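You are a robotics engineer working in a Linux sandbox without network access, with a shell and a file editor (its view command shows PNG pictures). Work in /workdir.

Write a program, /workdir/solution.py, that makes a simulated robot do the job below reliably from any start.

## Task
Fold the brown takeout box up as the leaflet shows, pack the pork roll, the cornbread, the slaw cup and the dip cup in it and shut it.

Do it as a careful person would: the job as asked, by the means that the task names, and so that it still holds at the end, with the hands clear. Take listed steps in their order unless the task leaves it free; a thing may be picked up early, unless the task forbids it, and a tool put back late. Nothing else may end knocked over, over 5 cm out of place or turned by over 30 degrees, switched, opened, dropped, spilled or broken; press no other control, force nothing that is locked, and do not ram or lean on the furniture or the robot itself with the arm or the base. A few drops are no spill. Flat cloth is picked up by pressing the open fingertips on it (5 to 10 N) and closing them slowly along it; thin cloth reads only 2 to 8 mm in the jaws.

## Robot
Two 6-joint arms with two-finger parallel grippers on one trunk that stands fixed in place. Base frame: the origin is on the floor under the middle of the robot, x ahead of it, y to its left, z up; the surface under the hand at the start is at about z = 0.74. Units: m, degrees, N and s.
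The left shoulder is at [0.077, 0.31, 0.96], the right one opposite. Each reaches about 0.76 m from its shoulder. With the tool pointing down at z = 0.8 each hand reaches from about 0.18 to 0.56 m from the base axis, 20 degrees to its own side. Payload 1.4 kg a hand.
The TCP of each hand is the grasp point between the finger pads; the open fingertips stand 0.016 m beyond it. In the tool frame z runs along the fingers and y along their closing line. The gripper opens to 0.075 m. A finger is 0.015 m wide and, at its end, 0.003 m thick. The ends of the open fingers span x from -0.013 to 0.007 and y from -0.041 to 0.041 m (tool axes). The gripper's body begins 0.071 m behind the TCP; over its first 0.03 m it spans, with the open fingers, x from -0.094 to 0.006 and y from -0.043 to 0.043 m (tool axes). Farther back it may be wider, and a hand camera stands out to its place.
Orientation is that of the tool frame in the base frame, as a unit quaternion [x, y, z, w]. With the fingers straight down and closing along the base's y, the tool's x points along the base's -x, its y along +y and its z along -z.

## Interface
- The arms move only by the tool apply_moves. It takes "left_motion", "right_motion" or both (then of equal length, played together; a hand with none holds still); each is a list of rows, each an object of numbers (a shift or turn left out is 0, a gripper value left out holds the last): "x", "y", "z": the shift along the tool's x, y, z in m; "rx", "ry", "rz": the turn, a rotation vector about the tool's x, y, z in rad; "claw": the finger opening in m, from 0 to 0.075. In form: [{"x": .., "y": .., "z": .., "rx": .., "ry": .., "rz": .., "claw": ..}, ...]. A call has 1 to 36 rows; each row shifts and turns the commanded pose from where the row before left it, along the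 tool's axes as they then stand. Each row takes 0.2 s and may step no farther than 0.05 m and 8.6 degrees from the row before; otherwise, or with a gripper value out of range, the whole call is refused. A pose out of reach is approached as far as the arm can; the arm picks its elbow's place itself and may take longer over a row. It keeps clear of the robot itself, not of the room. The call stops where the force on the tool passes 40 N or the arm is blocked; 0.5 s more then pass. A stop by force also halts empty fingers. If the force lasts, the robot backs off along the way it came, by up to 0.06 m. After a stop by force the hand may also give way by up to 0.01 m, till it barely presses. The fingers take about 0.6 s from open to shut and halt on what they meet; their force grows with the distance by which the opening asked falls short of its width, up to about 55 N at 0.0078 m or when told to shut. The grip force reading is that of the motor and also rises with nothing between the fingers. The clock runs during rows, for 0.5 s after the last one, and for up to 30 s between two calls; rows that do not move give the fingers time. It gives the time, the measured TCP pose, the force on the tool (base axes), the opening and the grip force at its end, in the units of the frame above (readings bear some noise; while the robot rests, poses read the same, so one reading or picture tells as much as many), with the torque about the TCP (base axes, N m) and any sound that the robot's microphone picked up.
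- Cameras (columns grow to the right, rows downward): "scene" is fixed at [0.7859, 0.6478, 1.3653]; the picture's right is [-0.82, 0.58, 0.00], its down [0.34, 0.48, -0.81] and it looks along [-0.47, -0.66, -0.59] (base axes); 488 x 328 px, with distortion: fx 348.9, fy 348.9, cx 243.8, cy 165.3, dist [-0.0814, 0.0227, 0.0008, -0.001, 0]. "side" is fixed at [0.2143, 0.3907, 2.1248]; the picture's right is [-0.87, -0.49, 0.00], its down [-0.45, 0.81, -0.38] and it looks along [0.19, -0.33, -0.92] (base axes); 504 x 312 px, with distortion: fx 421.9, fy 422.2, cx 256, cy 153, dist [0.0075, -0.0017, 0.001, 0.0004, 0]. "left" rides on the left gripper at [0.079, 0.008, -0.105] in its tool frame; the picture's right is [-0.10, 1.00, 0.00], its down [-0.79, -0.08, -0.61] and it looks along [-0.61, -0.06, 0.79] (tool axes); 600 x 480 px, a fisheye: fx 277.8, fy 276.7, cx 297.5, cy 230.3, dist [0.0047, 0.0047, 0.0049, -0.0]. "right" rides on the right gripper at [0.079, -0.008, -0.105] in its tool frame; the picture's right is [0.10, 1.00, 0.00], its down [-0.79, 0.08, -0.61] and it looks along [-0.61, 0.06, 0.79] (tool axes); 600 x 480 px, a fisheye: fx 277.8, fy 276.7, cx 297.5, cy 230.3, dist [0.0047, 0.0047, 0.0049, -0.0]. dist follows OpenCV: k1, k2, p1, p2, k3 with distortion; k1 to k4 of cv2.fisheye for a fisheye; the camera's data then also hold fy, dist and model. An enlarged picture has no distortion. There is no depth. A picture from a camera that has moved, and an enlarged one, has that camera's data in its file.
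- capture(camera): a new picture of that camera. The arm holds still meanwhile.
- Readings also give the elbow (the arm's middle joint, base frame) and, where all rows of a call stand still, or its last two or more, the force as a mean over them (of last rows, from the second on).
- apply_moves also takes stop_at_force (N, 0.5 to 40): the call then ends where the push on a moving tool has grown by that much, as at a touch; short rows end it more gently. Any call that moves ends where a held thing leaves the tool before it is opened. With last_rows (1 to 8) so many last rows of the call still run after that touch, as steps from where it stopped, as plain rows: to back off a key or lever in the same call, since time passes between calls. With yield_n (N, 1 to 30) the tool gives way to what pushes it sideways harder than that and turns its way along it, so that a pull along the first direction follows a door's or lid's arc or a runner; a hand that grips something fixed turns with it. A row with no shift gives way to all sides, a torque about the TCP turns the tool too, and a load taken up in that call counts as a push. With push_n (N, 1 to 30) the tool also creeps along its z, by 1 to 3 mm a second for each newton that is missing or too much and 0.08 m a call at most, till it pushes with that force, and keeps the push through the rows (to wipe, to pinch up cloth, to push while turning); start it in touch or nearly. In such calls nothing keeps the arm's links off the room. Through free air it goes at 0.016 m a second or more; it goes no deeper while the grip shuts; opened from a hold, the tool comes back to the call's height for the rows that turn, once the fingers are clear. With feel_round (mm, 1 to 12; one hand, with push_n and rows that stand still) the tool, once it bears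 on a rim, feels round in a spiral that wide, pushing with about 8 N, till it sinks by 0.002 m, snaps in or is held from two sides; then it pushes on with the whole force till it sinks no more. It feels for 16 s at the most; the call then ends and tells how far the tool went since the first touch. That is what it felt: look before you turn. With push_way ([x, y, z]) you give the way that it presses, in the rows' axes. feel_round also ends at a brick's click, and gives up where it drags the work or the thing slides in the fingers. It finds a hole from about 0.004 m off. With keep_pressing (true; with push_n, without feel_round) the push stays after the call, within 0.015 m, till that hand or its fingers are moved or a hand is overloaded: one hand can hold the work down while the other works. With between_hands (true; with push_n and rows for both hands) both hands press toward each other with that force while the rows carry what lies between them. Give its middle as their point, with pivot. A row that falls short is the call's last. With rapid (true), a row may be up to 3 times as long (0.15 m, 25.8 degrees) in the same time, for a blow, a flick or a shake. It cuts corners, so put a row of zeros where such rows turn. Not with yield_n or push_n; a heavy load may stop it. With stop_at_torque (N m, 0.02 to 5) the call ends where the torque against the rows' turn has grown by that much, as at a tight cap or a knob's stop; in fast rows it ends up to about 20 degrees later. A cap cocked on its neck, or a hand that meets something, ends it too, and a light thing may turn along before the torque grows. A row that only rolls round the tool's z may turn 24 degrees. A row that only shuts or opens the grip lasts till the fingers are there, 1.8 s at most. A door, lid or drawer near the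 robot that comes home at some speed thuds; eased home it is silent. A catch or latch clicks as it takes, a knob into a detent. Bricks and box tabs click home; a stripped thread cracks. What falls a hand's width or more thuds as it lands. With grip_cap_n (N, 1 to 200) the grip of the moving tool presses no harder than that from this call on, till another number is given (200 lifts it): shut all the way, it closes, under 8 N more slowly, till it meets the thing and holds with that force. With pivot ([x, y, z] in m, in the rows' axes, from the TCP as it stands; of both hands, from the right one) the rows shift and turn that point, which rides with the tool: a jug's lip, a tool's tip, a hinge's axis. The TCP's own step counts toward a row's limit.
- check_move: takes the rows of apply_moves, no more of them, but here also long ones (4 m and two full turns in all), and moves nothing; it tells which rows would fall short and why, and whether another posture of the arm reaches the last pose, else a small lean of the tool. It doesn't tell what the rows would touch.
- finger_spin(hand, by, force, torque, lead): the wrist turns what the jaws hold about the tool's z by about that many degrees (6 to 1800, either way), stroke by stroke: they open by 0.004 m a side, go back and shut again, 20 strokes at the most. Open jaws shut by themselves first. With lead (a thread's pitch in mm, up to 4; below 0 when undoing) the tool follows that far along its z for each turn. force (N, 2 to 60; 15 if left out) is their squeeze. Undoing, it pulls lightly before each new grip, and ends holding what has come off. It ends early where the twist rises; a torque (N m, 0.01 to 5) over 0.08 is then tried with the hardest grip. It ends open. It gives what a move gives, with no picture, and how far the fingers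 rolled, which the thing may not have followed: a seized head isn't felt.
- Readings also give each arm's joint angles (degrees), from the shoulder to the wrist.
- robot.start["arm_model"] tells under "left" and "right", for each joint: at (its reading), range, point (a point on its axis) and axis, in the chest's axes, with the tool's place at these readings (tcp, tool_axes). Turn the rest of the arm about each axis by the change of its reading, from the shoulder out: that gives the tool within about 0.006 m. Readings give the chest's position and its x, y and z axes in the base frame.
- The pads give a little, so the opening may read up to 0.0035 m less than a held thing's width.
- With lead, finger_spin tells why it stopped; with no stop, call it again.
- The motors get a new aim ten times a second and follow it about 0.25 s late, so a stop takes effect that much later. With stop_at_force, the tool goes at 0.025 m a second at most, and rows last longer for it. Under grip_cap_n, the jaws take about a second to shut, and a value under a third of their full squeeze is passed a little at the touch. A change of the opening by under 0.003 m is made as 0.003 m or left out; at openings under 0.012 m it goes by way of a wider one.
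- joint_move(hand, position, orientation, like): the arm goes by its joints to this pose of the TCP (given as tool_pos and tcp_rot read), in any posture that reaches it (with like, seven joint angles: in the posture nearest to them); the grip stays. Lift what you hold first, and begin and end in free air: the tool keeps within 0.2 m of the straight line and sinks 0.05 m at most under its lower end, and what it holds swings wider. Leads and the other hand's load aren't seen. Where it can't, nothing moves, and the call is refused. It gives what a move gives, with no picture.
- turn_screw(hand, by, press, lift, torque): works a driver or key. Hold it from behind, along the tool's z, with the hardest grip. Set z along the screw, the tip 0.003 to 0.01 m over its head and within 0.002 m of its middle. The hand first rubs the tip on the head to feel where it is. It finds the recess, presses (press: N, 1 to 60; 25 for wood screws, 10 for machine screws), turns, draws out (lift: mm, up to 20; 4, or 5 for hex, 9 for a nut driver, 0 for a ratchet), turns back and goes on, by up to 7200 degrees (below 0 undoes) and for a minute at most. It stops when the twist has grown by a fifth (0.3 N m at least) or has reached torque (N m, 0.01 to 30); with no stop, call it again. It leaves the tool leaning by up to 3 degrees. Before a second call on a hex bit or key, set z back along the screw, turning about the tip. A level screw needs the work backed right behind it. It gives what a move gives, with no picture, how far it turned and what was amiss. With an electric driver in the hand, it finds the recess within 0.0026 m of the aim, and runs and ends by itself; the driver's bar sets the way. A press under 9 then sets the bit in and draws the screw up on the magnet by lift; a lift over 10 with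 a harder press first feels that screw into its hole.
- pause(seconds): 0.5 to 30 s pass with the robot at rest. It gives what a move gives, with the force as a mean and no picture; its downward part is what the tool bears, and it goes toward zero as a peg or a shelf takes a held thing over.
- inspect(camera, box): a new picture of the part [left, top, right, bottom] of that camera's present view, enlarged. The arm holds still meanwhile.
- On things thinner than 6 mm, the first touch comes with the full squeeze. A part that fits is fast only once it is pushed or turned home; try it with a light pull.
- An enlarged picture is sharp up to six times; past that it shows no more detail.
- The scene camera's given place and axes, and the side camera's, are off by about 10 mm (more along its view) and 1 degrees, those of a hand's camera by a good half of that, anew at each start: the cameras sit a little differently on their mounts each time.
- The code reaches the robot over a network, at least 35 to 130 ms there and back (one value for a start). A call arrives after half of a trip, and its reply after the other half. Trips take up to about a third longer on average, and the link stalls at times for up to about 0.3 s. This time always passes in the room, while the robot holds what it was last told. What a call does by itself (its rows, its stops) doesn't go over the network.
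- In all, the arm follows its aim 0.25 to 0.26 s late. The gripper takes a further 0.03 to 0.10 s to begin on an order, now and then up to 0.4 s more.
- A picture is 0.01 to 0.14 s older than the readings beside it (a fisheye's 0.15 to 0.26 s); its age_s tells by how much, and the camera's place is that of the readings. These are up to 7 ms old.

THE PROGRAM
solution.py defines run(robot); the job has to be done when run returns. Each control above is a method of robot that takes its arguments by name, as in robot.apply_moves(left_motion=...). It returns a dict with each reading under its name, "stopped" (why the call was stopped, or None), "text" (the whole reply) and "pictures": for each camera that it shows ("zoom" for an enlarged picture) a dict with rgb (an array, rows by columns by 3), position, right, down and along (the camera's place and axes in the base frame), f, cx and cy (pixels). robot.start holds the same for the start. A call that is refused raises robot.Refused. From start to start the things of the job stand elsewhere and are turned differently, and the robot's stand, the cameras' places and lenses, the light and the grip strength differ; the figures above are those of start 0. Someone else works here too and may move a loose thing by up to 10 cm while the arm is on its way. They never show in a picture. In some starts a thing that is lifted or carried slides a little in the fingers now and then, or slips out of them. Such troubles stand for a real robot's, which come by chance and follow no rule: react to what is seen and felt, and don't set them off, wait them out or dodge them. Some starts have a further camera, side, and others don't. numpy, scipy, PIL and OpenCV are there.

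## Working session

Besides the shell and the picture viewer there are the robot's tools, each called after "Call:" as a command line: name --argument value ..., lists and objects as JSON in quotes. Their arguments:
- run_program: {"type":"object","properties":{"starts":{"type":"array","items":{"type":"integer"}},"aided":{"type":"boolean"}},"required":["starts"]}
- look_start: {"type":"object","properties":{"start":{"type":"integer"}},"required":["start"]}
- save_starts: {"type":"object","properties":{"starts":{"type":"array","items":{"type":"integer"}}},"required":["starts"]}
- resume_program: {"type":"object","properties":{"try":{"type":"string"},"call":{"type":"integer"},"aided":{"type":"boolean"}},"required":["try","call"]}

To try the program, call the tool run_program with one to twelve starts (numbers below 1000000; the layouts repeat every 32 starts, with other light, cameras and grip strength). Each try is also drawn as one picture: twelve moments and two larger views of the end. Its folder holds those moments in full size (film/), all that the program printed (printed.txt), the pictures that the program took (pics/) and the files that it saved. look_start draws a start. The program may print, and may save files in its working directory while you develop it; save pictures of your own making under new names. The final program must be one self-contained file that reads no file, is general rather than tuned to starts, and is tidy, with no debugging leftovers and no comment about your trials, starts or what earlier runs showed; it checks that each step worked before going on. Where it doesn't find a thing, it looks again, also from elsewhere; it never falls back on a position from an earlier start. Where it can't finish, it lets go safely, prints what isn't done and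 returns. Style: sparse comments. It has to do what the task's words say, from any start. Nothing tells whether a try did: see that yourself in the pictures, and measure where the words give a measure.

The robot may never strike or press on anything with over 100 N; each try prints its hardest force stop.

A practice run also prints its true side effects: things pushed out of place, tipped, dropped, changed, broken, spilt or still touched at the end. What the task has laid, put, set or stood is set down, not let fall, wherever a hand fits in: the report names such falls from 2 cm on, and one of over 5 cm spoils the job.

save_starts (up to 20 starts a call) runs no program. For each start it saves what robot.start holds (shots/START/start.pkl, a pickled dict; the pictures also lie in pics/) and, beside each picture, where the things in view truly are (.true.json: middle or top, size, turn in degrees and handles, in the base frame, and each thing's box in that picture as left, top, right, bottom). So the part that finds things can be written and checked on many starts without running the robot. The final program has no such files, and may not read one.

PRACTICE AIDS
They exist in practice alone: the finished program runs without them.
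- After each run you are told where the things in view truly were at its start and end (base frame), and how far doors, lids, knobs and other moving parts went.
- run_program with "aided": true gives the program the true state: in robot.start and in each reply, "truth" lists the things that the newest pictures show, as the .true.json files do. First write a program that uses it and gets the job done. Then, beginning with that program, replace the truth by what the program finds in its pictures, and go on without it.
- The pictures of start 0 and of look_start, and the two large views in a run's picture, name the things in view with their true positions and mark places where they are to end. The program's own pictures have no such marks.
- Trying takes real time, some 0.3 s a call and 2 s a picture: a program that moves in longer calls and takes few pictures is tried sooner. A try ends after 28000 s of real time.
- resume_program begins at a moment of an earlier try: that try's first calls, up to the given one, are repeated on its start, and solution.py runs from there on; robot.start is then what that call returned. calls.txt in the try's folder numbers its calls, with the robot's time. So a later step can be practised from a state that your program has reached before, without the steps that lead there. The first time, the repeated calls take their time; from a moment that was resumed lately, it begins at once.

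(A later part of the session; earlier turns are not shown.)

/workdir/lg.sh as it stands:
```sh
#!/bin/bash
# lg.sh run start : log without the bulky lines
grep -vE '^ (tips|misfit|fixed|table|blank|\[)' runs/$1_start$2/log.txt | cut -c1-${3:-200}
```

```bash
cd /workdir && ./lg.sh 093 17 130 | sed -n '2,62p'
```

```text
 nip 0.67 top right top 40 [0. -0.1 -1. ] [0. 1. -0.1]
 glance right 56 0.88 60 [-1.2 -1.6 -0. ]
 496 press A (-7.9 1.0) B (68.9 -1.1) phi -1.6 w 74.8 sq 0.1 <378 -191 180> front=-0 top=0 inner=0
 497 close A (-6.3 0.9) B (57.9 -1.5) phi -2.1 w 62.2 sq 3.3 <378 -189 180> front=-0 top=0 inner=0
 498 load A (-6.9 0.9) B (55.6 -1.9) phi -2.5 w 60.5 sq 8.1 <378 -189 180> front=-0 top=1 inner=0
 499 r5 A (-5.6 0.7) B (54.2 5.8) phi 4.9 w 58.0 sq 9.7 <378 -189 180> front=-0 top=4 inner=5
 500 r10 A (-5.7 0.5) B (53.0 11.4) phi 10.6 w 57.7 sq 8.5 <378 -189 180> front=-0 top=8 inner=8
 501 r16 A (-6.3 0.4) B (50.6 17.3) phi 16.5 w 57.4 sq 7.0 <378 -189 180> front=-0 top=11 inner=11
 502 r22 A (-6.7 0.2) B (48.0 22.6) phi 22.3 w 57.1 sq 4.5 <378 -189 180> front=-0 top=15 inner=14
 503 r28 A (-6.0 -0.6) B (41.8 24.8) phi 27.9 w 52.1 sq 0.2 <379 -192 180> front=-0 top=0 inner=-0
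 504 r34 A (-6.5 -0.9) B (39.8 30.7) phi 34.3 w 54.0 sq 0.1 <379 -192 180> front=-0 top=1 inner=-0
 505 r40 A (-6.5 -1.4) B (34.6 32.8) phi 39.7 w 51.5 sq 0.1 <379 -192 180> front=-0 top=1 inner=-0
 fit 0.98 395
 LOOK 510 True err [-0.1 -0.4 -0.5] near=89/88 nbe=80/82 nfe=78/80 far=88/87 fbe=84/85 ffe=80/77 
 nip 0.68 top right top 40 [0. -0.1 -1. ] [0. 1. -0.1]
 glance right 55 0.90 58 [-1.9 -0.3 -0.3]
 516 press A (-9.1 0.9) B (67.9 -1.8) phi -2.1 w 75.0 sq 0.1 <378 -194 180> front=-0 top=1 inner=-0
 517 close A (-4.5 1.0) B (60.2 -0.7) phi -1.5 w 62.7 sq 7.5 <379 -191 180> front=-0 top=1 inner=0
 518 load A (-4.4 0.4) B (58.5 -1.9) phi -2.1 w 61.0 sq 8.9 <379 -191 180> front=-0 top=1 inner=0
 519 r5 A (-4.8 0.3) B (57.8 6.0) phi 5.2 w 60.8 sq 8.0 <379 -191 180> front=-0 top=5 inner=5
 520 r10 A (-3.4 0.2) B (54.6 11.2) phi 10.7 w 57.1 sq 2.8 <379 -193 180> front=-0 top=7 inner=7
 521 r16 A (-1.8 0.1) B (52.3 16.5) phi 16.8 w 54.6 sq 9.0 <379 -193 180> front=-0 top=10 inner=11
 522 r22 A (-2.0 -0.1) B (49.9 21.7) phi 22.8 w 54.3 sq 8.1 <379 -193 180> front=-0 top=14 inner=14
 523 r28 A (-3.7 -0.6) B (45.8 26.2) phi 28.4 w 54.3 sq 6.0 <380 -194 180> front=-0 top=16 inner=18
 524 r34 A (-4.0 -0.9) B (42.2 30.4) phi 34.1 w 53.8 sq 4.4 <380 -195 180> front=-0 top=17 inner=23
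 525 r40 A (-3.8 -0.8) B (37.3 33.8) phi 40.1 w 51.8 sq 11.7 <380 -196 180> front=-0 top=14 inner=32
 fit 0.98 401
 LOOK 530 True err [-0.5 0.5 -0.7] top=10/1 inner=0/11 near=89/88 nbe=80/82 nfe=78/79 far=88/87 fbe=84/85 ffe=80/77 WRONG ['top', 
 nip 0.68 top right top 40 [0. -0.1 -1. ] [0. 1. -0.1]
 glance right 55 0.90 60 [-2.2 -0. 0.2]
 537 press A (-8.8 1.2) B (68.0 -1.4) phi -2.0 w 74.8 sq 0.0 <380 -198 180> front=-0 top=1 inner=11
 538 close A (-5.3 1.4) B (59.0 -0.7) phi -1.9 w 62.4 sq 7.0 <380 -194 180> front=-0 top=2 inner=11
 539 load A (-5.4 1.0) B (57.3 -1.3) phi -2.1 w 60.8 sq 8.0 <381 -194 180> front=-0 top=2 inner=11
 540 r5 A (-5.0 0.9) B (56.2 6.8) phi 5.5 w 59.4 sq 10.4 <381 -194 180> front=-0 top=5 inner=17
 541 r10 A (-5.3 1.0) B (54.7 12.7) phi 11.1 w 59.1 sq 7.3 <381 -194 180> front=-0 top=8 inner=21
 542 r16 A (-3.6 0.5) B (51.9 17.5) phi 17.1 w 56.0 sq 8.1 <381 -194 180> front=-0 top=10 inner=26
 543 r22 A (-4.0 0.3) B (49.1 22.9) phi 23.0 w 55.7 sq 5.7 <381 -194 180> front=-0 top=13 inner=29
 544 r28 A (-2.7 -0.4) B (44.9 25.5) phi 28.5 w 52.1 sq 3.8 <381 -197 180> front=-0 top=14 inner=32
 545 r34 A (-5.0 -0.6) B (40.9 31.1) phi 34.6 w 53.8 sq 0.0 <381 -200 179> front=-0 top=2 inner=12
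 546 r40 A (-5.3 -1.1) B (35.5 33.0) phi 39.9 w 51.2 sq 0.0 <381 -200 179> front=-0 top=2 inner=12
 fit 0.97 397
 LOOK 551 True err [-0.4 -0.1 -1. ] top=3/2 inner=11/12 near=89/88 nbe=80/82 nfe=78/79 far=88/87 fbe=84/84 ffe=80/77 
 nip 0.69 top right top 40 [0. -0.1 -1. ] [0. 1. -0.1]
 glance right 59 0.89 61 [-1.2 -0.9 0.2]
 558 press A (-9.8 1.6) B (66.9 -1.1) phi -2.0 w 74.8 sq 0.0 <381 -203 180> front=-0 top=2 inner=12
 559 close A (-5.7 1.7) B (57.9 -0.4) phi -1.9 w 61.6 sq 7.7 <381 -199 179> front=-0 top=2 inner=13
 560 load A (-5.9 1.0) B (56.0 -1.2) phi -2.1 w 59.9 sq 10.7 <381 -200 179> front=-0 top=2 inner=13
 561 r5 A (-5.9 1.1) B (55.3 6.6) phi 5.1 w 59.4 sq 7.3 <381 -200 179> front=-0 top=6 inner=18
 562 r10 A (-4.6 0.8) B (52.8 12.4) phi 11.5 w 56.6 sq 9.1 <381 -200 179> front=-0 top=8 inner=23
 563 r16 A (-3.4 1.0) B (50.0 17.2) phi 16.9 w 53.8 sq 9.4 <381 -201 179> front=-0 top=10 inner=27
 564 r22 A (-3.8 0.0) B (48.8 22.9) phi 23.4 w 55.4 sq 0.0 <381 -201 179> front=-0 top=4 inner=14
 565 r28 A (-3.8 0.1) B (42.9 25.5) phi 28.5 w 51.2 sq 0.0 <381 -201 179> front=-0 top=4 inner=14
 566 r34 A (-5.9 -0.5) B (40.1 31.4) phi 34.7 w 54.0 sq 0.1 <382 -203 179> front=-0 top=4 inner=14
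 567 r40 A (-6.0 -0.7) B (34.0 32.2) phi 39.4 w 49.8 sq 0.0 <382 -203 179> front=-0 top=4 inner=14
 fit 0.97 391
 LOOK 572 True err [-0.5 0.2 -0.4] top=6/4 inner=11/14 near=89/88 nbe=80/82 nfe=78/79 far=88/87 fbe=84/84 ffe=80/77 
 nip 0.69 top right top 40 [0. -0.1 -1. ] [0. 1. -0.1]
 glance right 58 0.89 61 [-1.1 -1.3 0.1]
 579 press A (-9.6 1.5) B (67.2 -1.5) phi -2.2 w 74.8 sq 0.1 <382 -205 179> front=-0 top=4 inner=14
 580 close A (-5.5 1.1) B (58.1 -1.1) phi -2.0 w 61.6 sq 3.1 <383 -200 179> front=-0 top=4 inner=14
 581 load A (-4.4 0.9) B (56.0 -1.7) phi -2.5 w 58.5 sq 9.4 <382 -201 179> front=-0 top=3 inner=15
```

View /workdir/runs/093_start17/film.png

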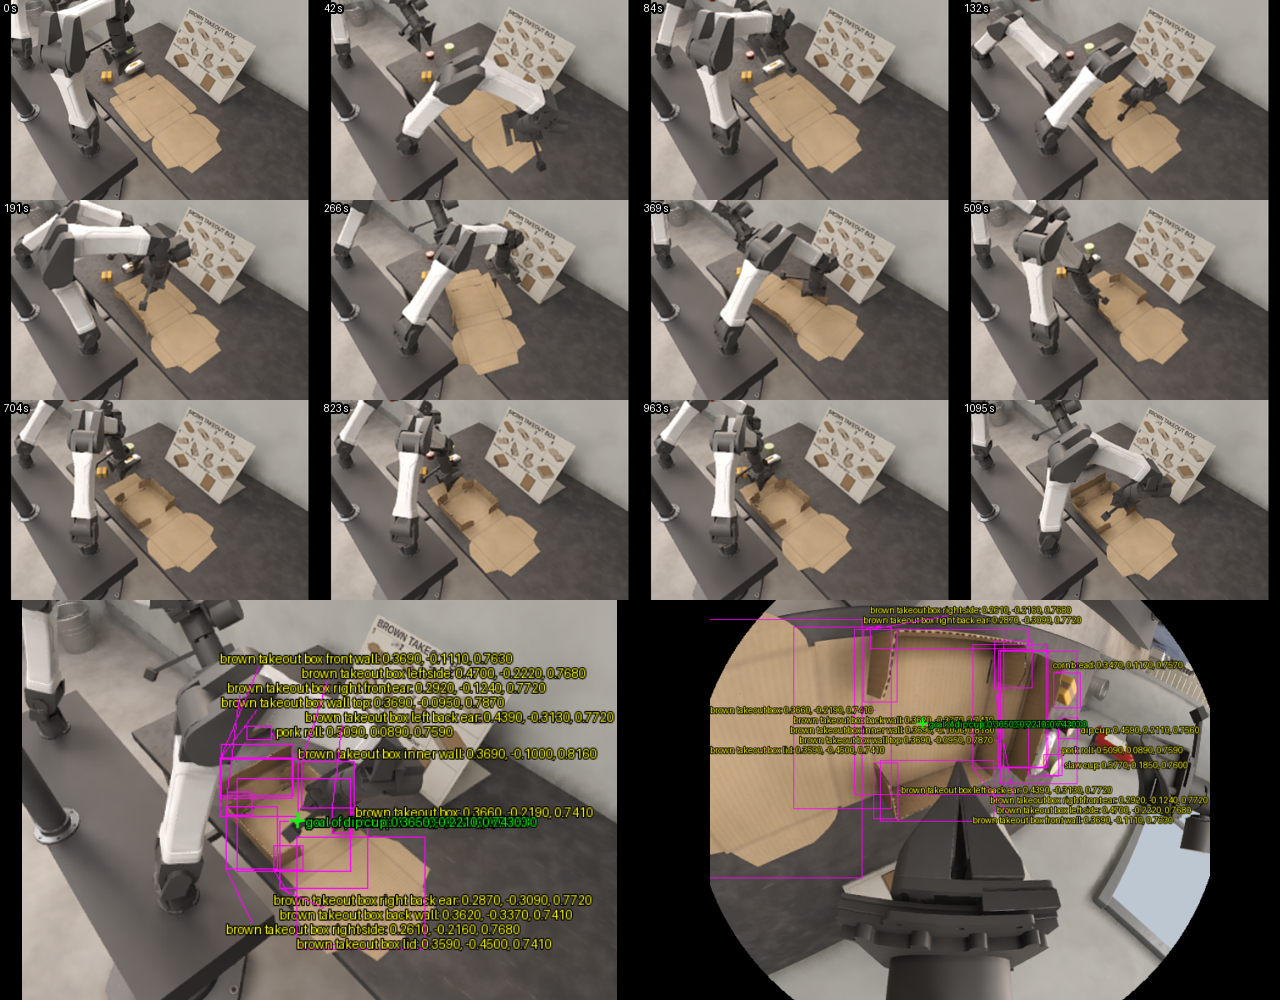

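```bash
cd /workdir && cat src/b_model.py
```

```text
def mirrored(points):
    return [(-x, y) for x, y in points[::-1]]


def both_halves(points):
    return points + mirrored(points)


def make_panels():
    """Parent, hinge point, way out from the hinge and outline of each panel on the flat blank."""
    ear = [(104.8, 88.3), (152.5, 88.3), (152.5, 128), (142.3, 147.7), (104.8, 147.7)]
    wing = [(97, 150.7), (106, 152.4), (115, 158.7), (124, 169), (133, 182.7), (141.5, 200.4), (141.5, 293), (97, 310)]
    side = [(101.6, -88.8), (154.4, -88.8), (154.4, 88.8), (101.6, 88.8)]
    table = {
        'base': (None, (0, 0), (0, 1), both_halves([(101.6, -91.5), (101.6, 91.8)])),
        'front': ('base', (0, -91.5), (0, -1), both_halves([(102.6, -144.6), (102.6, -91.5)])),
        'top': ('front', (0, -144.6), (0, -1), both_halves([(99, -151.3), (99, -144.6)])),
        'inner': ('top', (0, -151.3), (0, -1), both_halves([(95.9, -202), (98.7, -151.3)])),
        'back': ('base', (0, 91.8), (0, 1), both_halves([(101.1, 91.8), (101.1, 144.7)])),
        'lid': ('back', (0, 144.7), (0, 1), both_halves([(97.2, 144.7), (97.2, 317.6)])),
        'flap': ('lid', (0, 317.6), (0, 1), both_halves([(91.5, 317.6), (80, 362)])),
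    }
    for name, s, turn in (('near', 1, list), ('far', -1, mirrored)):
        table[name] = 'base', (s * 101.6, 0), (s, 0), turn(side)
        table[name + ' back ear'] = name, (s * 128.6, 88.3), (0, 1), turn(ear)
        table[name + ' front ear'] = name, (s * 128.6, -88.3), (0, -1), turn([(x, -y) for x, y in ear[::-1]])
        table[name + ' wing'] = 'lid', (s * 97, 247), (s, 0), turn(wing)
    return {name: (parent, vec(*hinge, 0) / 1000, vec(*out, 0), np.c_[outline, np.zeros(len(outline))] / 1000)
            for name, (parent, hinge, out, outline) in table.items()}


PANELS = make_panels()


def rim_of(outline, gap):
    """Points along a convex outline that runs anticlockwise, and the ways out from them."""
    points, ways = [], []
    for a, b in zip(outline, np.roll(outline, -1, 0)):
        count = int(round(norm(b - a) / gap))
        points += [a + (b - a) * (k + 0.5) / count for k in range(count)]
        ways += [np.cross(unit(b - a), UP)] * count
    return np.array(points), np.array(ways)


def sides_of(outline):
    """Rows (a, b, c) for which a x + b y + c is the distance outside each side."""
    ways = np.cross(unit(np.roll(outline, -1, 0) - outline), UP)
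    return np.resize(np.c_[ways[:, :2], -(ways * outline).sum(1)], (8, 3))


def lineage(name):
    return [name] + lineage(PANELS[name][0]) if PANELS[name][0] else []


NAMES = list(PANELS)
SIDES = np.array([sides_of(panel[3]) for panel in PANELS.values()])
CARRIES = np.array([[hinge in lineage(name) for hinge in NAMES] for name in NAMES])
RIMS = [rim_of(panel[3], 0.009) for panel in PANELS.values()]
RIM, RIM_OUT = (np.concatenate(part) for part in zip(*RIMS))
OWNER = np.repeat(np.arange(len(NAMES)), [len(rim[0]) for rim in RIMS])


def across(P, eye, along, out):
    """Ways out from edges, square to them and to the lines of sight."""
    N = unit(np.cross(along, P - eye))
    return N * np.sign((N * out).sum(-1))[:, None]


class Placed:
    """Something that stands on the table."""

    floor = TABLE

    def __init__(self, x, y, yaw):
        self.set(x, y, yaw)

    def set(self, x, y, yaw):
        self.c, self.yaw, self.R = vec(x, y, self.floor), yaw, rz(yaw)

    @property
    def pose(self):
        return vec(*self.c[:2], self.yaw)

    def w(self, *p):
        return self.c + np.array(p[0] if len(p) == 1 else p, float) @ self.R.T

    def b(self, p):
        return (p - self.c) @ self.R


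class Box(Placed):
    tint = 'card'

    def __init__(self, x, y, yaw, angles=None):
        super().__init__(x, y, yaw)
        self.angles = dict.fromkeys(PANELS, 0.0) | (angles or {})

    def bent(self, angles):
        return Box(*self.pose, self.angles | angles)

    def moved(self, pose):
        return Box(*pose, self.angles)

    def place(self, name, above=None):
        """Turn and shift that carry the panel from the flat blank to where it is."""
        parent, hinge, out, _ = PANELS[name]
        if parent is None:
            return self.R, self.c + UP * CARD / 2
        R, t = above or self.place(parent)
        turned = R @ expm(vec(out[1], -out[0], 0) * np.radians(self.angles[name]))
        return turned, t + (R - turned) @ hinge

    def places(self):
        found = {}
        for name, panel in PANELS.items():
            found[name] = self.place(name, found.get(panel[0]))
        return [np.array(part) for part in zip(*found.values())]

    def hinge(self, name):
        """Middle of the hinge, and the panel's axes: out from the hinge, along it, off the inner face."""
        R, t = self.place(name)
        _, hinge, out, _ = PANELS[name]
        return t + R @ hinge, R @ np.array([out, (-out[1], out[0], 0), UP]).T

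    def slab(self, name, place=None):
        R, t = place or self.place(name)
        outline = PANELS[name][3]
        low, high = outline.min(0), outline.max(0)
        return t + R @ (low + high) / 2, R, (high - low + UP * CARD) / 2

    def slabs(self, skip=()):
        """The panels that stand up from the table."""
        slabs = [self.slab(name, place) for name, place in zip(NAMES, zip(*self.places())) if name not in skip]
        return [s for s in slabs if s[0][2] > TABLE + CARD]

    def shape(self):
        return [self.slab(name, place) for name, place in zip(NAMES, zip(*self.places()))]

    def rim(self):
        R, t = self.places()
        return np.einsum('nij,nj->ni', R[OWNER], RIM) + t[OWNER]

    def edges(self, eye, picked=slice(None)):
        """The panels' outlines as seen from there: points, ways out, and whether card lies before or behind them."""
        R, t = self.places()
        rim, rim_out, owner = RIM[picked], RIM_OUT[picked], OWNER[picked]
        local = np.einsum('pji,pj->pi', R, eye - t)
        sight = local[owner] - rim
        face = np.sign(sight[:, 2]) * -np.sign((sight * rim_out).sum(1))
        out, up = np.einsum('nij,nj->ni', R[owner], rim_out), R[owner, :, 2]
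        P = np.einsum('nij,nj->ni', R[owner], rim) + t[owner] + up * face[:, None] * CARD / 2
        N = across(P, eye, np.cross(up, out), out + up * face[:, None])
        rays = (P + N * 0.003 - eye) @ R
        depth = -local[:, None, 2] / (rays[..., 2] + 1e-12)
        hit = ((local[:, None] + rays * depth[..., None] + UP) @ SIDES.transpose(0, 2, 1)).max(-1) < 0.001
        hit[owner, np.arange(len(owner))] = False
        return P, N, (hit & (depth < 0.992)).any(0), hit.any(0)

    def contour(self, eye):
        P, N, _, backed = self.edges(eye)
        return P[~backed], N[~backed], OWNER[~backed]

    def marks(self, eye, gap):
        """Tints, the points where they should show or not, and the weights of these."""
        P, N, _ = self.contour(eye if self.slabs() else self.c + 100 * UP)
        P, N = (a[::len(a) // (30 if gap > 0.03 else 60) + 1] for a in (P, N))
        N = N * gap * np.resize([0.5, 1.4, 0.9], (len(N), 1))
        return [('card', P - N, 1.2), ('card', P + N, -0.8)]


class Leaflet(Placed):
    FOOT, HALF, HEIGHT, TILT = vec(0, -0.0965, 0.002), 0.21, 0.297, rx(62.5)
    DRAWINGS = (-0.098, 0.052, 0.025), (0.102, 0.045, 0.022), (0.152, 0.143, 0.015), (-0.148, 0.222, 0.01)

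    def sheet(self, u, v):
        return self.w(self.FOOT + np.stack(np.broadcast_arrays(u, v, 0), -1) @ self.TILT.T)

    def slabs(self):
        sheet = self.sheet(0, self.HEIGHT / 2), self.R @ self.TILT, vec(self.HALF + 0.01, self.HEIGHT / 2 + 0.01, 0.012)
        return [sheet, (self.w(0, 0.01, 0.01), self.R, vec(self.HALF, 0.095, 0.01))]

    def marks(self, eye, gap):
        def border(out, top):
            u, v = np.linspace(-0.19, 0.19, 10), np.linspace(0.02, top, 5)
            return np.r_[self.sheet(u, -out), self.sheet(self.HALF + out, v), self.sheet(-self.HALF - out, v)]

        brown = [self.sheet(u + r * cosd(a), v + r * sind(a)) for u, v, r in self.DRAWINGS for a in (45, 135, 225, 315)]
        white = self.sheet(*np.meshgrid((-0.18, -0.02, 0.04, 0.17), (0.03, 0.07))).reshape(-1, 3)
        return [('paper', np.r_[border(-min(gap, 0.015), 0.28), white], 1), ('paper', border(gap, 0.1), -0.7), ('card', np.array(brown), 1.5)]


class Food(Placed):
    KINDS = {'pork roll': ('card', 0.125, 0.052, 0.038), 'cornbread': ('yellow', 0.052, 0.052, 0.034),
             'slaw cup': ('green', 0.056, 0.056, 0.04), 'dip cup': ('red', 0.05, 0.05, 0.032)}

    def __init__(self, name, x, y, yaw, floor=TABLE):
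        self.name, self.floor, self.tint, self.size = name, floor, self.KINDS[name][0], vec(*self.KINDS[name][1:])
        self.round, self.long = 'cup' in name, name == 'pork roll'
        self.wide, self.loose = min(WIDE, self.size[1] + 0.022), self.size[1] + 0.009
        super().__init__(x, y, yaw)

    def slabs(self):
        middle, half = self.c + UP * self.size[2] / 2, self.size / 2
        return [(middle, rz(a), half * [0.98, 0.55, 1]) for a in (0, 60, 120)] if self.round else [(middle, self.R, half)]

    def balls(self):
        spots = self.w(np.outer((-0.037, 0, 0.037) if self.long else (0,), (1, 0, 0)) + UP * 0.02)
        return spots, np.full(len(spots), self.size[1] / 2 + 0.005 * (not self.round))

    def turns(self):
        """Turns after which it looks the same."""
        return np.arange(0, 360, 15 if self.round else 180 if self.long else 90)

    def grips(self):
        """Fingertip places and tool axes in its own frame, for each turn and each kind of grip, and the drawbacks of the kinds."""
        alongs = (0, -0.02, 0.02, -0.04, 0.04) if self.long else (0, -0.006) if self.round else (0, -0.012, -0.022)
        pitch, side, along = combos(np.arange(-30, 56, 6.0), (0, -10, 10, -20, 20), alongs)
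        Rs = rx(side) @ ry(-pitch) @ frame(-UP, vec(-1, 0, 0))
        low = 0.008 + lowest(Rs, self.size[1] + 0.012)
        depth = np.clip(self.size[2] * 0.55 - low, 0.004, 0.01)
        tips = np.c_[along, 0 * along, np.maximum(low, self.size[2] * 0.3)] + Rs[..., 2] * [1, 1, 0] * depth[:, None]
        flaws = np.abs(pitch) / 250 + np.abs(side) / 50 + np.abs(along) * (15 if self.long else 30)
        return tips @ rz(-self.turns()), rz(self.turns())[:, None] @ Rs, flaws

    def corners(self):
        """Corners of its coloured part: the whole of it, or the pork roll's label."""
        x, y, top = self.size * [0.5, 0.5, 1]
        if self.round:
            return np.concatenate([hor(np.arange(0, 360, 15)) * x * r + UP * z for r, z in ((1, top - 0.001), (1, top - 0.003), (0.8, 0))])
        ends = [(0.0255, 0.0105, top)] if self.long else [(x - a, y - b, z) for z in (0.002, top - 0.002) for a, b in ((0.003, 0.0005), (0.0005, 0.003))]
        return np.array([(i * a, j * b, z) for a, b, z in ends for i in (1, -1) for j in (1, -1)])

    def marks(self, eye, gap):
        P = self.w(self.corners())
        Q = (P - eye) @ frame(P.mean(0) - eye, vec(1, 0.3, 0))
        Q = np.float32(Q[:, :2] / Q[:, 2:] * norm(eye - self.c) * 1000)
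        hull = cv2.convexHull(Q, returnPoints=False)[:, 0]
        hull = np.r_[hull, hull[0]]
        done = np.r_[0, np.cumsum(norm(np.diff(Q[hull], axis=0)))]
        A, B = (np.stack([np.interp((np.arange(36) + share) / 36 * done[-1], done, v) for v in P[hull].T], 1) for share in (0.45, 0.55))
        N = across(A, eye, B - A, A - P.mean(0)) * np.resize([0.5, 1.4, 0.9], (36, 1))
        inside, outside = A - N * min(gap, 0.005), A + N * gap
        if self.long:
            foil = self.w([(x, y, self.size[2]) for x in (-0.05, -0.038, 0.038, 0.05) for y in (-0.012, 0, 0.012)])
            return [('card', inside, 1.2), ('card', outside, -0.8), ('paper', foil, 0.8), ('card', foil, -0.8)]
        if self.round:
            return [((self.tint, 'paper'), inside, 0.6), (self.tint, inside, 0.6), (self.tint, outside, -0.8)]
        return [('card', inside, 0.5), ('card', outside, -0.3 * (self.floor == TABLE)), ('yellow', inside, 0.7), ('yellow', outside, -0.7)]


class Table:
    def __init__(self, yaw, reaches):
        self.yaw, self.outs, self.reaches = yaw, hor(yaw + np.arange(0, 360, 90)), reaches

    def bear(self, P):
        """Puts the edges that weren't seen just beyond these points, which are known to lie on the table."""
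        least = (P @ self.outs.T).max(0)
        self.reaches = np.where(self.reaches > least - 0.02, self.reaches, least + 0.03)

    def inside(self, P):
        """How far the points lie within the table's edges."""
        return (self.reaches - P @ self.outs.T).min(-1)


def span(name):
    _, hinge, out, outline = PANELS[name]
    return ((outline - hinge) @ out).max() + (span('inner') if name == 'top' else 0)


def hand_balls(width):
    """Balls that fill the hand, in the tool's axes from the fingertip; the tips come first."""
    balls = []
    for depth, count in ((2, 2), (8, 3), (15, 3), (23, 4), (32, 4), (43, 4), (55, 4), (68, 4)):
        r = max(1.5, np.interp(depth, (0, 28, 68), (2, 6.5, 23.5)) / 2)
        for x in np.linspace(6 - r, -7 - 0.93 * depth + r, count):
            balls += [(x, s * (width * 500 + r), -depth, r) for s in (1, -1)]
    balls += [(x, y, -88, 15) for x in (-8, -32, -56, -82) for y in (-30, 0, 30)]
    balls += [(-45, 0, -125, 32), (-45, 0, -165, 30), (-82, 0, -116, 17), (85, 0, -132, 20)] + [(x, 0, -134, 8) for x in (5, 25, 45)]
    return np.array(balls) / 1000


WRIST_BALLS = np.array([(-70, 0, 78, 33), (-70, 0, 55, 31), (-25, 0, 66, 32), (-3, 0, 10, 47)]) / 1000
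FOREARM_BALLS = np.array([(0, 0, -42, 40), (0, 0, -100, 35), (0, 0, -150, 38), (0, 0, -195, 48), (10, 0, -240, 70)]) / 1000


FINGERS = 56


def body(name, q, width=0.0):
    pts, R = links(name, q)
    swing, slope = rz(q[..., 0]), q[..., 1] + q[..., 2]
    parts = (pts[4], R, hand_balls(width)), (pts[2], swing @ ry(slope + q[..., 3]), WRIST_BALLS), (pts[2], swing @ ry(slope), FOREARM_BALLS)
    centres = [p[..., None, :] + balls[:, :3] @ np.swapaxes(axes, -1, -2) for p, axes, balls in parts]
    return np.concatenate(centres, -2).astype(np.float32), np.concatenate([balls[:, 3] for _, _, balls in parts]).astype(np.float32)


def coarse(centres, radii):
    keep = (radii > 0.0075) | (np.arange(len(radii)) < 2)
    return centres[..., keep, :], radii[keep]


def bulk(centres, radii):
    keep = np.nonzero(radii > 0.0195)[0]
    return centres[..., keep, :], radii[keep]


def slab_gap(centres, radii, slabs):
    flat = centres.reshape(-1, 3).T
    gap = np.ones(flat.shape[1], np.float32)
    for middle, R, half in slabs:
        d = np.abs(np.float32(R.T) @ flat - np.float32(middle @ R)[:, None]) - np.float32(half)[:, None]
        gap = np.minimum(gap, np.sqrt((np.maximum(d, 0) ** 2).sum(0)) + np.minimum(d.max(0), 0))
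    return (gap.reshape(centres.shape[:-1]) - radii).min(-1)


def ball_gap(centres, radii, others, other_radii):
    flat = centres.reshape(-1, 3)
    pairs = (-2 * others) @ flat.T
    pairs += (others ** 2).sum(1)[:, None] + np.float32(1e-6)
    pairs += (flat ** 2).sum(1)
    np.sqrt(np.abs(pairs, out=pairs), out=pairs)
    pairs -= other_radii[:, None]
    return (pairs.min(0).reshape(centres.shape[:-1]) - radii).min(-1)


def jut(R, way, width=0.0):
    """How far the chisel-shaped tips stand out that way from the point between them."""
    d = way @ R
    return np.maximum(0.006 * d[..., 0], -0.007 * d[..., 0]) + (width / 2 + 0.002) * np.abs(d[..., 1])


def lowest(R, width=0.0):
    return jut(R, -UP, width)


TRUNK = [(vec(*middle), np.eye(3), vec(*half)) for middle, half in (
    ((0.03, 0, 0.826), (0.134, 0.435, 0.035)), ((0, 0, 0.9), (0.14, 0.12, 0.06)),
    ((0.06, 0.3, 0.94), (0.055, 0.05, 0.1)), ((0.06, -0.3, 0.94), (0.055, 0.05, 0.1)))]


RAIL = np.array([(x, y, z, 16) for x, z in ((-5, -92), (-12, -110)) for y in (-60, -40, -20, 0, 20, 40, 60)]) / 1000


def screen(name, q, width):
    """Balls that cover all of the arm that a camera may see."""
    centres, radii = body(name, q, width)
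    pts, R = links(name, q)
    rail, upper = pts[4][..., None, :] + RAIL[:, :3] @ np.swapaxes(R, -1, -2), np.linspace(pts[0], pts[1], 7, axis=-2)
    return np.concatenate([centres, rail, upper], -2), np.concatenate([radii, RAIL[:, 3], np.full(7, 0.05)])
```

```bash
cd /workdir && ls dev | head -50; grep -n "def " dev/*.py | grep -iE "roll|front|lock|saddle|straddle" ; ls runs | wc -l; grep -l "click" runs/*/log.txt runs/*/printed.txt 2>/dev/null | head -40
```

```text
act.py
act_old.py
cal.py
cam.py
core.py
dbg.py
do.py
food.py
front.py
lib0.py
lib1.py
model.py
plan.py
vis.py
x1.py
dev/act.py:126:    def axes(self, roll):
dev/act.py:129:    def point(self, roll, width, lift=0.0, down=0.0, inward=0.0, share=0.0, twist=0.0):
dev/act.py:137:    def width(self, start, roll):
dev/act_old.py:125:    def axes(self, roll):
dev/act_old.py:128:    def point(self, roll, width, lift=0.0, down=0.0, inward=0.0, share=0.0, twist=0.0):
dev/act_old.py:136:    def width(self, start, roll):
dev/do.py:146:    def roll_front(self, hands=('left', 'right')):
dev/do.py:220:    def land(self, arm, bite, roll, share):
dev/do.py:227:    def let_go(self, arm, bite, roll):
dev/front.py:9:    def __init__(self, box, along, pitch, flip, under):
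dev/front.py:29:    def axes(self, roll):
dev/front.py:32:    def rate(self, hand, things):
dev/front.py:39:    def swept(self, hand, n=8):
dev/front.py:44:def plan_front(B, things, hands=('left', 'right')):
dev/front.py:65:def follow(a, h, way, look=None):
dev/lib1.py:17:def aim(az,tilt,roll=0):
dev/plan.py:316:    def point(self, roll, width, lift=0.0, down=0.0, inward=0.0, share=0.0, twist=0.0):
dev/plan.py:324:    def slip(self, arm, roll):
dev/plan.py:328:    def width(self, roll, angle):
dev/plan.py:331:    def carried(self, roll, start, angle):
dev/plan.py:336:    def shown(self, roll, width):
138
runs/072_start17/log.txt
```

```bash
cd /workdir && sed -n 140,219p dev/do.py; ls runs | tr '\n' ' '; grep -l "click" -r runs --include=*.txt | head -20
```

```text
        self.box.angles[name] = rest + 8
        self.park(arm)
        self.unpin(holder)
        self.park(holder)
        self.T.look()

    def roll_front(self, hands=('left', 'right')):
        box = self.box
        spots = [box.w(x, y, CARD) for x in (-0.05, 0, 0.05) for y in (0.0, 0.03, 0.06)]
        arm, holder, sweep, R = self.pair([Rollover(box, along) for along in (-0.02, 0, 0.02)], spots, 10, hands)
        tips = self.stroke(arm, holder, R, sweep.touches)
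        tip = sweep.clamp.tips(R) + tips[-1] - sweep.touches[-1].tips(R)
        self.robot.capture(camera=arm.name)
        for width in (0.027, 0.021, 0.015, 0.009, 0.0):
            self.braced(arm, holder, [(tip - box.R[:, 1] * 0.0 , R, -UP * 2, ZERO, width, 3)], grip_cap_n=40)
            log('clamp', arm.width, arm.last[arm.name + '_finger_force'], (arm.pos - tip) @ box.R * 1000, tstr(arm.last))
        self.robot.capture(camera=arm.name); self.robot.capture(camera=holder.name)
        self.braced(arm, holder, [(tip, R, -UP * 8, ZERO, None, 6)], grip_cap_n=30)
        log('down', arm.width, (arm.pos - tip) @ box.R * 1000, tstr(arm.last))
        return arm, holder, tip, R

    def drag(self, goal, spots, load=10):
        box = self.box
        score, arm, spot, stance = plan_drag(self.arms.values(), box, goal, spots, self.things, load)
        log('DRAG', arm.name, '%.2f' % score, spot * 1000, stance[:, 2], stance[:, 0])
        if score < 0:
            raise Failed('no way to slide the box')
        R = box.R @ stance
        tip = box.w(spot) + UP * lowest(R)
        self.travel(arm, tip + UP * 0.05, R, WIDE)
        arm.go(tip + UP * 0.006)
        arm.settle(2)
        arm.path([(tip - UP * 0.002, R, ZERO, ZERO, None, 2), (tip, R, -UP * load, ZERO, None, 2)])
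        p, Q = arm.true(arm.raw)
        held = box.b(p), box.R.T @ Q

        def carried():
            p, Q = arm.true(arm.raw)
            yaw = azimuth((Q @ held[1].T)[:, 0])
            return Box(*(p - rz(yaw) @ held[0])[:2], yaw, box.angles)

        extra = np.zeros(3)
        for _ in range(5):
            now = carried()
            shift, turn = goal.w(spot) - now.w(spot), wrap(goal.yaw - now.yaw)
            log('   left', shift * 1000, '%.1f' % turn, 'push', arm.push, tstr(arm.last))
            if norm(shift) < 0.004 and abs(turn) < 1.5:
                break
            force = (unit(shift) * 0.5 * min(1, norm(shift) / 0.01) - UP) * load + extra
            torque = UP * np.clip(turn / 20, -0.2, 0.2)
            steps = [between(now, goal, share) for share in np.linspace(0, 1, 2 + int(norm(shift) / 0.03 + abs(turn) / 8))]
            arm.path([(b.w(spot) + UP * lowest(R), b.R @ stance, force, torque) for b in steps], step=0.02, turn=5)
            extra = np.clip(extra + (goal.w(spot) - carried().w(spot)) * 100, -3, 3)
        now = carried()
        box.set(*now.c[:2], now.yaw)
        tip, R = box.w(spot) + UP * lowest(R), box.R @ stance
        arm.path([(tip, R, -UP * load, ZERO, None, 2), (tip, R, -UP * 2), (tip + UP * 0.01, R), (tip + UP * 0.05, R)], step=0.02)
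        log('   box', box.c[:2] * 1000, '%.1f' % box.yaw, 'off', self.T.off * [1000, 1000, 1], tstr(arm.last))
        return arm

    def haul(self, hauls):
        options = [(*o, haul, arm) for haul in hauls for arm in self.arms.values() for o in haul.options(arm, self.things, 1)]
        if not options:
            raise Failed('no way to take hold of it')
        score, R, entry, _, haul, arm = max(options, key=lambda o: o[0])
        first, last = haul.touches[0], haul.touches[-1]
        log('HAUL', arm.name, '%.2f' % score, R[:, 2] @ self.box.R, self.box.b(first.P) * 1000)
        self.travel(arm, entry, R, first.width)
        arm.go(first.P + first.away * 0.012)
        arm.settle(2)
        arm.go(first.P)
        arm.grip(0, 20, hold=1)
        log('  w', arm.width, tstr(arm.last))
        for t in haul.touches[1:]:
            arm.path([(t.P, t.turn @ R, t.force)], step=0.025, turn=6)
            log('  err', (arm.pos - t.P) @ self.box.R * 1000, tstr(arm.last))
        arm.settle(2)
        log('  err', (arm.pos - t.P) @ self.box.R * 1000, tstr(arm.last))
        return arm, haul, R

003_start0 004_start9 005_start9 006_start9 007_start9 008_start9 009_start9 010_start8 011_start17 011_start9 012_start9 013_start9 014_start9 015_start9 016_start9 017_start9 018_start9 019_start9 020_start9 021_start9 022_start9 023_start9 024_start17 025_start17 026_start17 027_start17 028_start17 029_start17 030_start17 031_start17 032_start17 033_start17 034_start17 035_start17 036_start17 037_start17 038_start17 039_start17 040_start17 041_start17 042_start17 043_start17 043_start3 043_start8 044_start17 045_start17 046_start17 046_start2 046_start3 046_start5 046_start8 046_start9 047_start17 048_start17 049_start17 050_start17 051_start17 052_start17 053_start17 054_start17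 055_start17 056_start17 057_start17 058_start17 059_start17 060_start17 061_start17 062_start17 063_start17 064_start17 065_start17 066_start17 067_start17 068_start17 069_start17 070_start17 071_start17 072_start17 073_start17 074_start17 075_start17 076_start17 077_start17 078_start17 079_start17 080_start17 081_start17 082_start17 083_start17 084_start17 086_start0 086_start1 086_start2 086_start3 086_start4 086_start5 087_start1 087_start10 087_start17 087_start2 087_start3 087_start5 088_start1 088_start10 088_start12 088_start13 088_start17 088_start2 088_start3 088_start5 088_start7 088_start9 089_start12 089_start13 089_start17 089_start19 089_start2 089_start21 089_start26 089_start3 089_start30 089_start5 089_start7 089_start9 090_start7 091_start19 091_start21 091_start7 091_start9 092_start1 092_start13 092_start17 092_start19 092_start2 092_start3 092_start5 092_start9 093_start17 runs/072_start17/log.txt
```

```bash
cd /workdir && grep -lE "clamp" runs/*/log.txt runs/*/printed.txt 2>/dev/null; cut -c1-230 runs/072_start17/log.txt | head -70; ls runs/072_start17; grep -n -A28 "class Rollover" dev/plan.py
```

```text
runs/057_start17/log.txt
runs/065_start17/log.txt
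runs/066_start17/log.txt
runs/067_start17/log.txt
runs/068_start17/log.txt
runs/069_start17/log.txt
runs/070_start17/log.txt
runs/088_start1/log.txt
runs/088_start13/log.txt
runs/088_start17/log.txt
runs/088_start2/log.txt
runs/088_start5/log.txt
runs/093_start17/log.txt
14 40 [ 0.5 -1.  -2.7] [-4.6  3.8 17.4] 0.0092 33.6 [405 -244 175] fw=90 iw=110 ls=90 top=70
18 15 [ 1.8 -1.9 -5.2] [-3.5  4.3 19.2] 0.0098 18.3 [405 -244 175] fw=90 iw=101 ls=90 top=79
NOTE left heard: click, click
18 15 [ 1.8 -1.9 -5.3] [-2.8  2.6 19.9] 0.0098 18.3 [405 -244 175] fw=90 iw=101 ls=90 top=79
18 8 [  2.8  -1.8 -16.2] [ 0.4 -0.7 15.1] 0.0106 10.2 [405 -243 175] fw=90 iw=99 ls=90 top=81
[405 -243 175] fw=90 iw=99 ls=90 top=81
best 0.9603429077667622 [-0.1 -0.1  0.1] [ 0.1 -0.5 -0.9] [ 0.5  0.8 -0.4] 0.040290453
3 [-0.6  1.7 -1.2] [-5.6 -1.   3.6] [404 -244 174] fw=90 iw=99 ls=90 top=81
7 [ 0.2  1.7 -1.6] [-5.5 -1.   8.1] [404 -244 174] fw=90 iw=99 ls=90 top=81
11 [-0.1  2.3 -2. ] [-4.9  0.3 11.7] [404 -244 174] fw=90 iw=99 ls=90 top=81
15 [ 0.1  2.8 -2.1] [-3.1 -0.4 16.2] [404 -244 174] fw=90 iw=99 ls=90 top=81
19 [ 0.6  3.3 -2.4] [-0.3 -0.5 20.1] [404 -244 174] fw=90 iw=99 ls=90 top=81
up [404 -244 174] fw=90 iw=99 lfe=90 ls=90 top=81
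open [404 -245 174] fw=90 iw=98 lfe=90 ls=90 top=81
[404 -245 174] fw=90 iw=98 lfe=90 ls=90 top=81
calls.txt
film
film.png
log.txt
pics
printed.txt
s7.pkl
solution.py
207:class Rollover(Sweep):
208-    """One finger carries the front wall up and the inner wall over; the other closes on the wall from outside."""
209-
210-    def __init__(self, box, along):
211-        now = [box.angles[n] for n in CHAIN]
212-        overlap = span('top') * sind(sum(now))
213-        touches = []
214-        for front in (0, 8, 22, 38, 55, 72, 90):
215-            state = np.maximum((front, 27, 4), now) if front else now
216-            radius = span('inner') - overlap / sind(min(sum(state), 55))
217-            touches.append(Straddle(box.bent(dict(zip(CHAIN, state))), 'inner', radius, along, 1.5 * (front > 0), 0.8, 0, 35))
218-        again = (((55, 22, 2), 32, 0, 0, 30), ((45, 22, 2), 20, 0, 0, 30), ((62, 24, 3), 20, 0, 1, 25), ((78, 26, 4), 21, 30, 2, 15), ((90, 35, 6), 23, 52, 3.5, 5))
219-        for state, radius, width, force, lead in again:
220-            touches.append(Straddle(box.bent(dict(zip(CHAIN, state))), 'inner', radius / 1000, along, force, 0, width / 1000, lead))
221-        sinking = ((27, -19, 52, 3), (32, -5, 46, 6), (32, 8, 38, 9), (30, 22, 35, 9), (29, 35, 34, 8))
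222-        touches += [Saddle(box, along, inside / 1000, below / 1000, width / 1000, load) for inside, below, width, load in sinking]
223-        self.clamp = Saddle(box, along, 0.0085, 0.035, 0.01, 0)
224-        super().__init__(touches, CHAIN + ('near front ear', 'far front ear'))
225-
226-    def postures(self, hand, middle):
227-        yaw, roll, pitch = (a.ravel() for a in np.meshgrid((-8, 0, 8, 172, 180, 188), (-8, 0, 8), np.arange(-40, 41, 8.0)))
228-        return self.touches[0].box.R @ rx(roll) @ ry(pitch) @ rz(yaw) @ frame(-UP, vec(1, 0, 0))
229-
230-
231-class Grip:
232-    """One moment at which the fingers hold a panel by its faces and turn with it."""
233-
234-    def __init__(self, box, name, spot, start, swivel=0.6):
235-        O, M = box.hinge(name)
```

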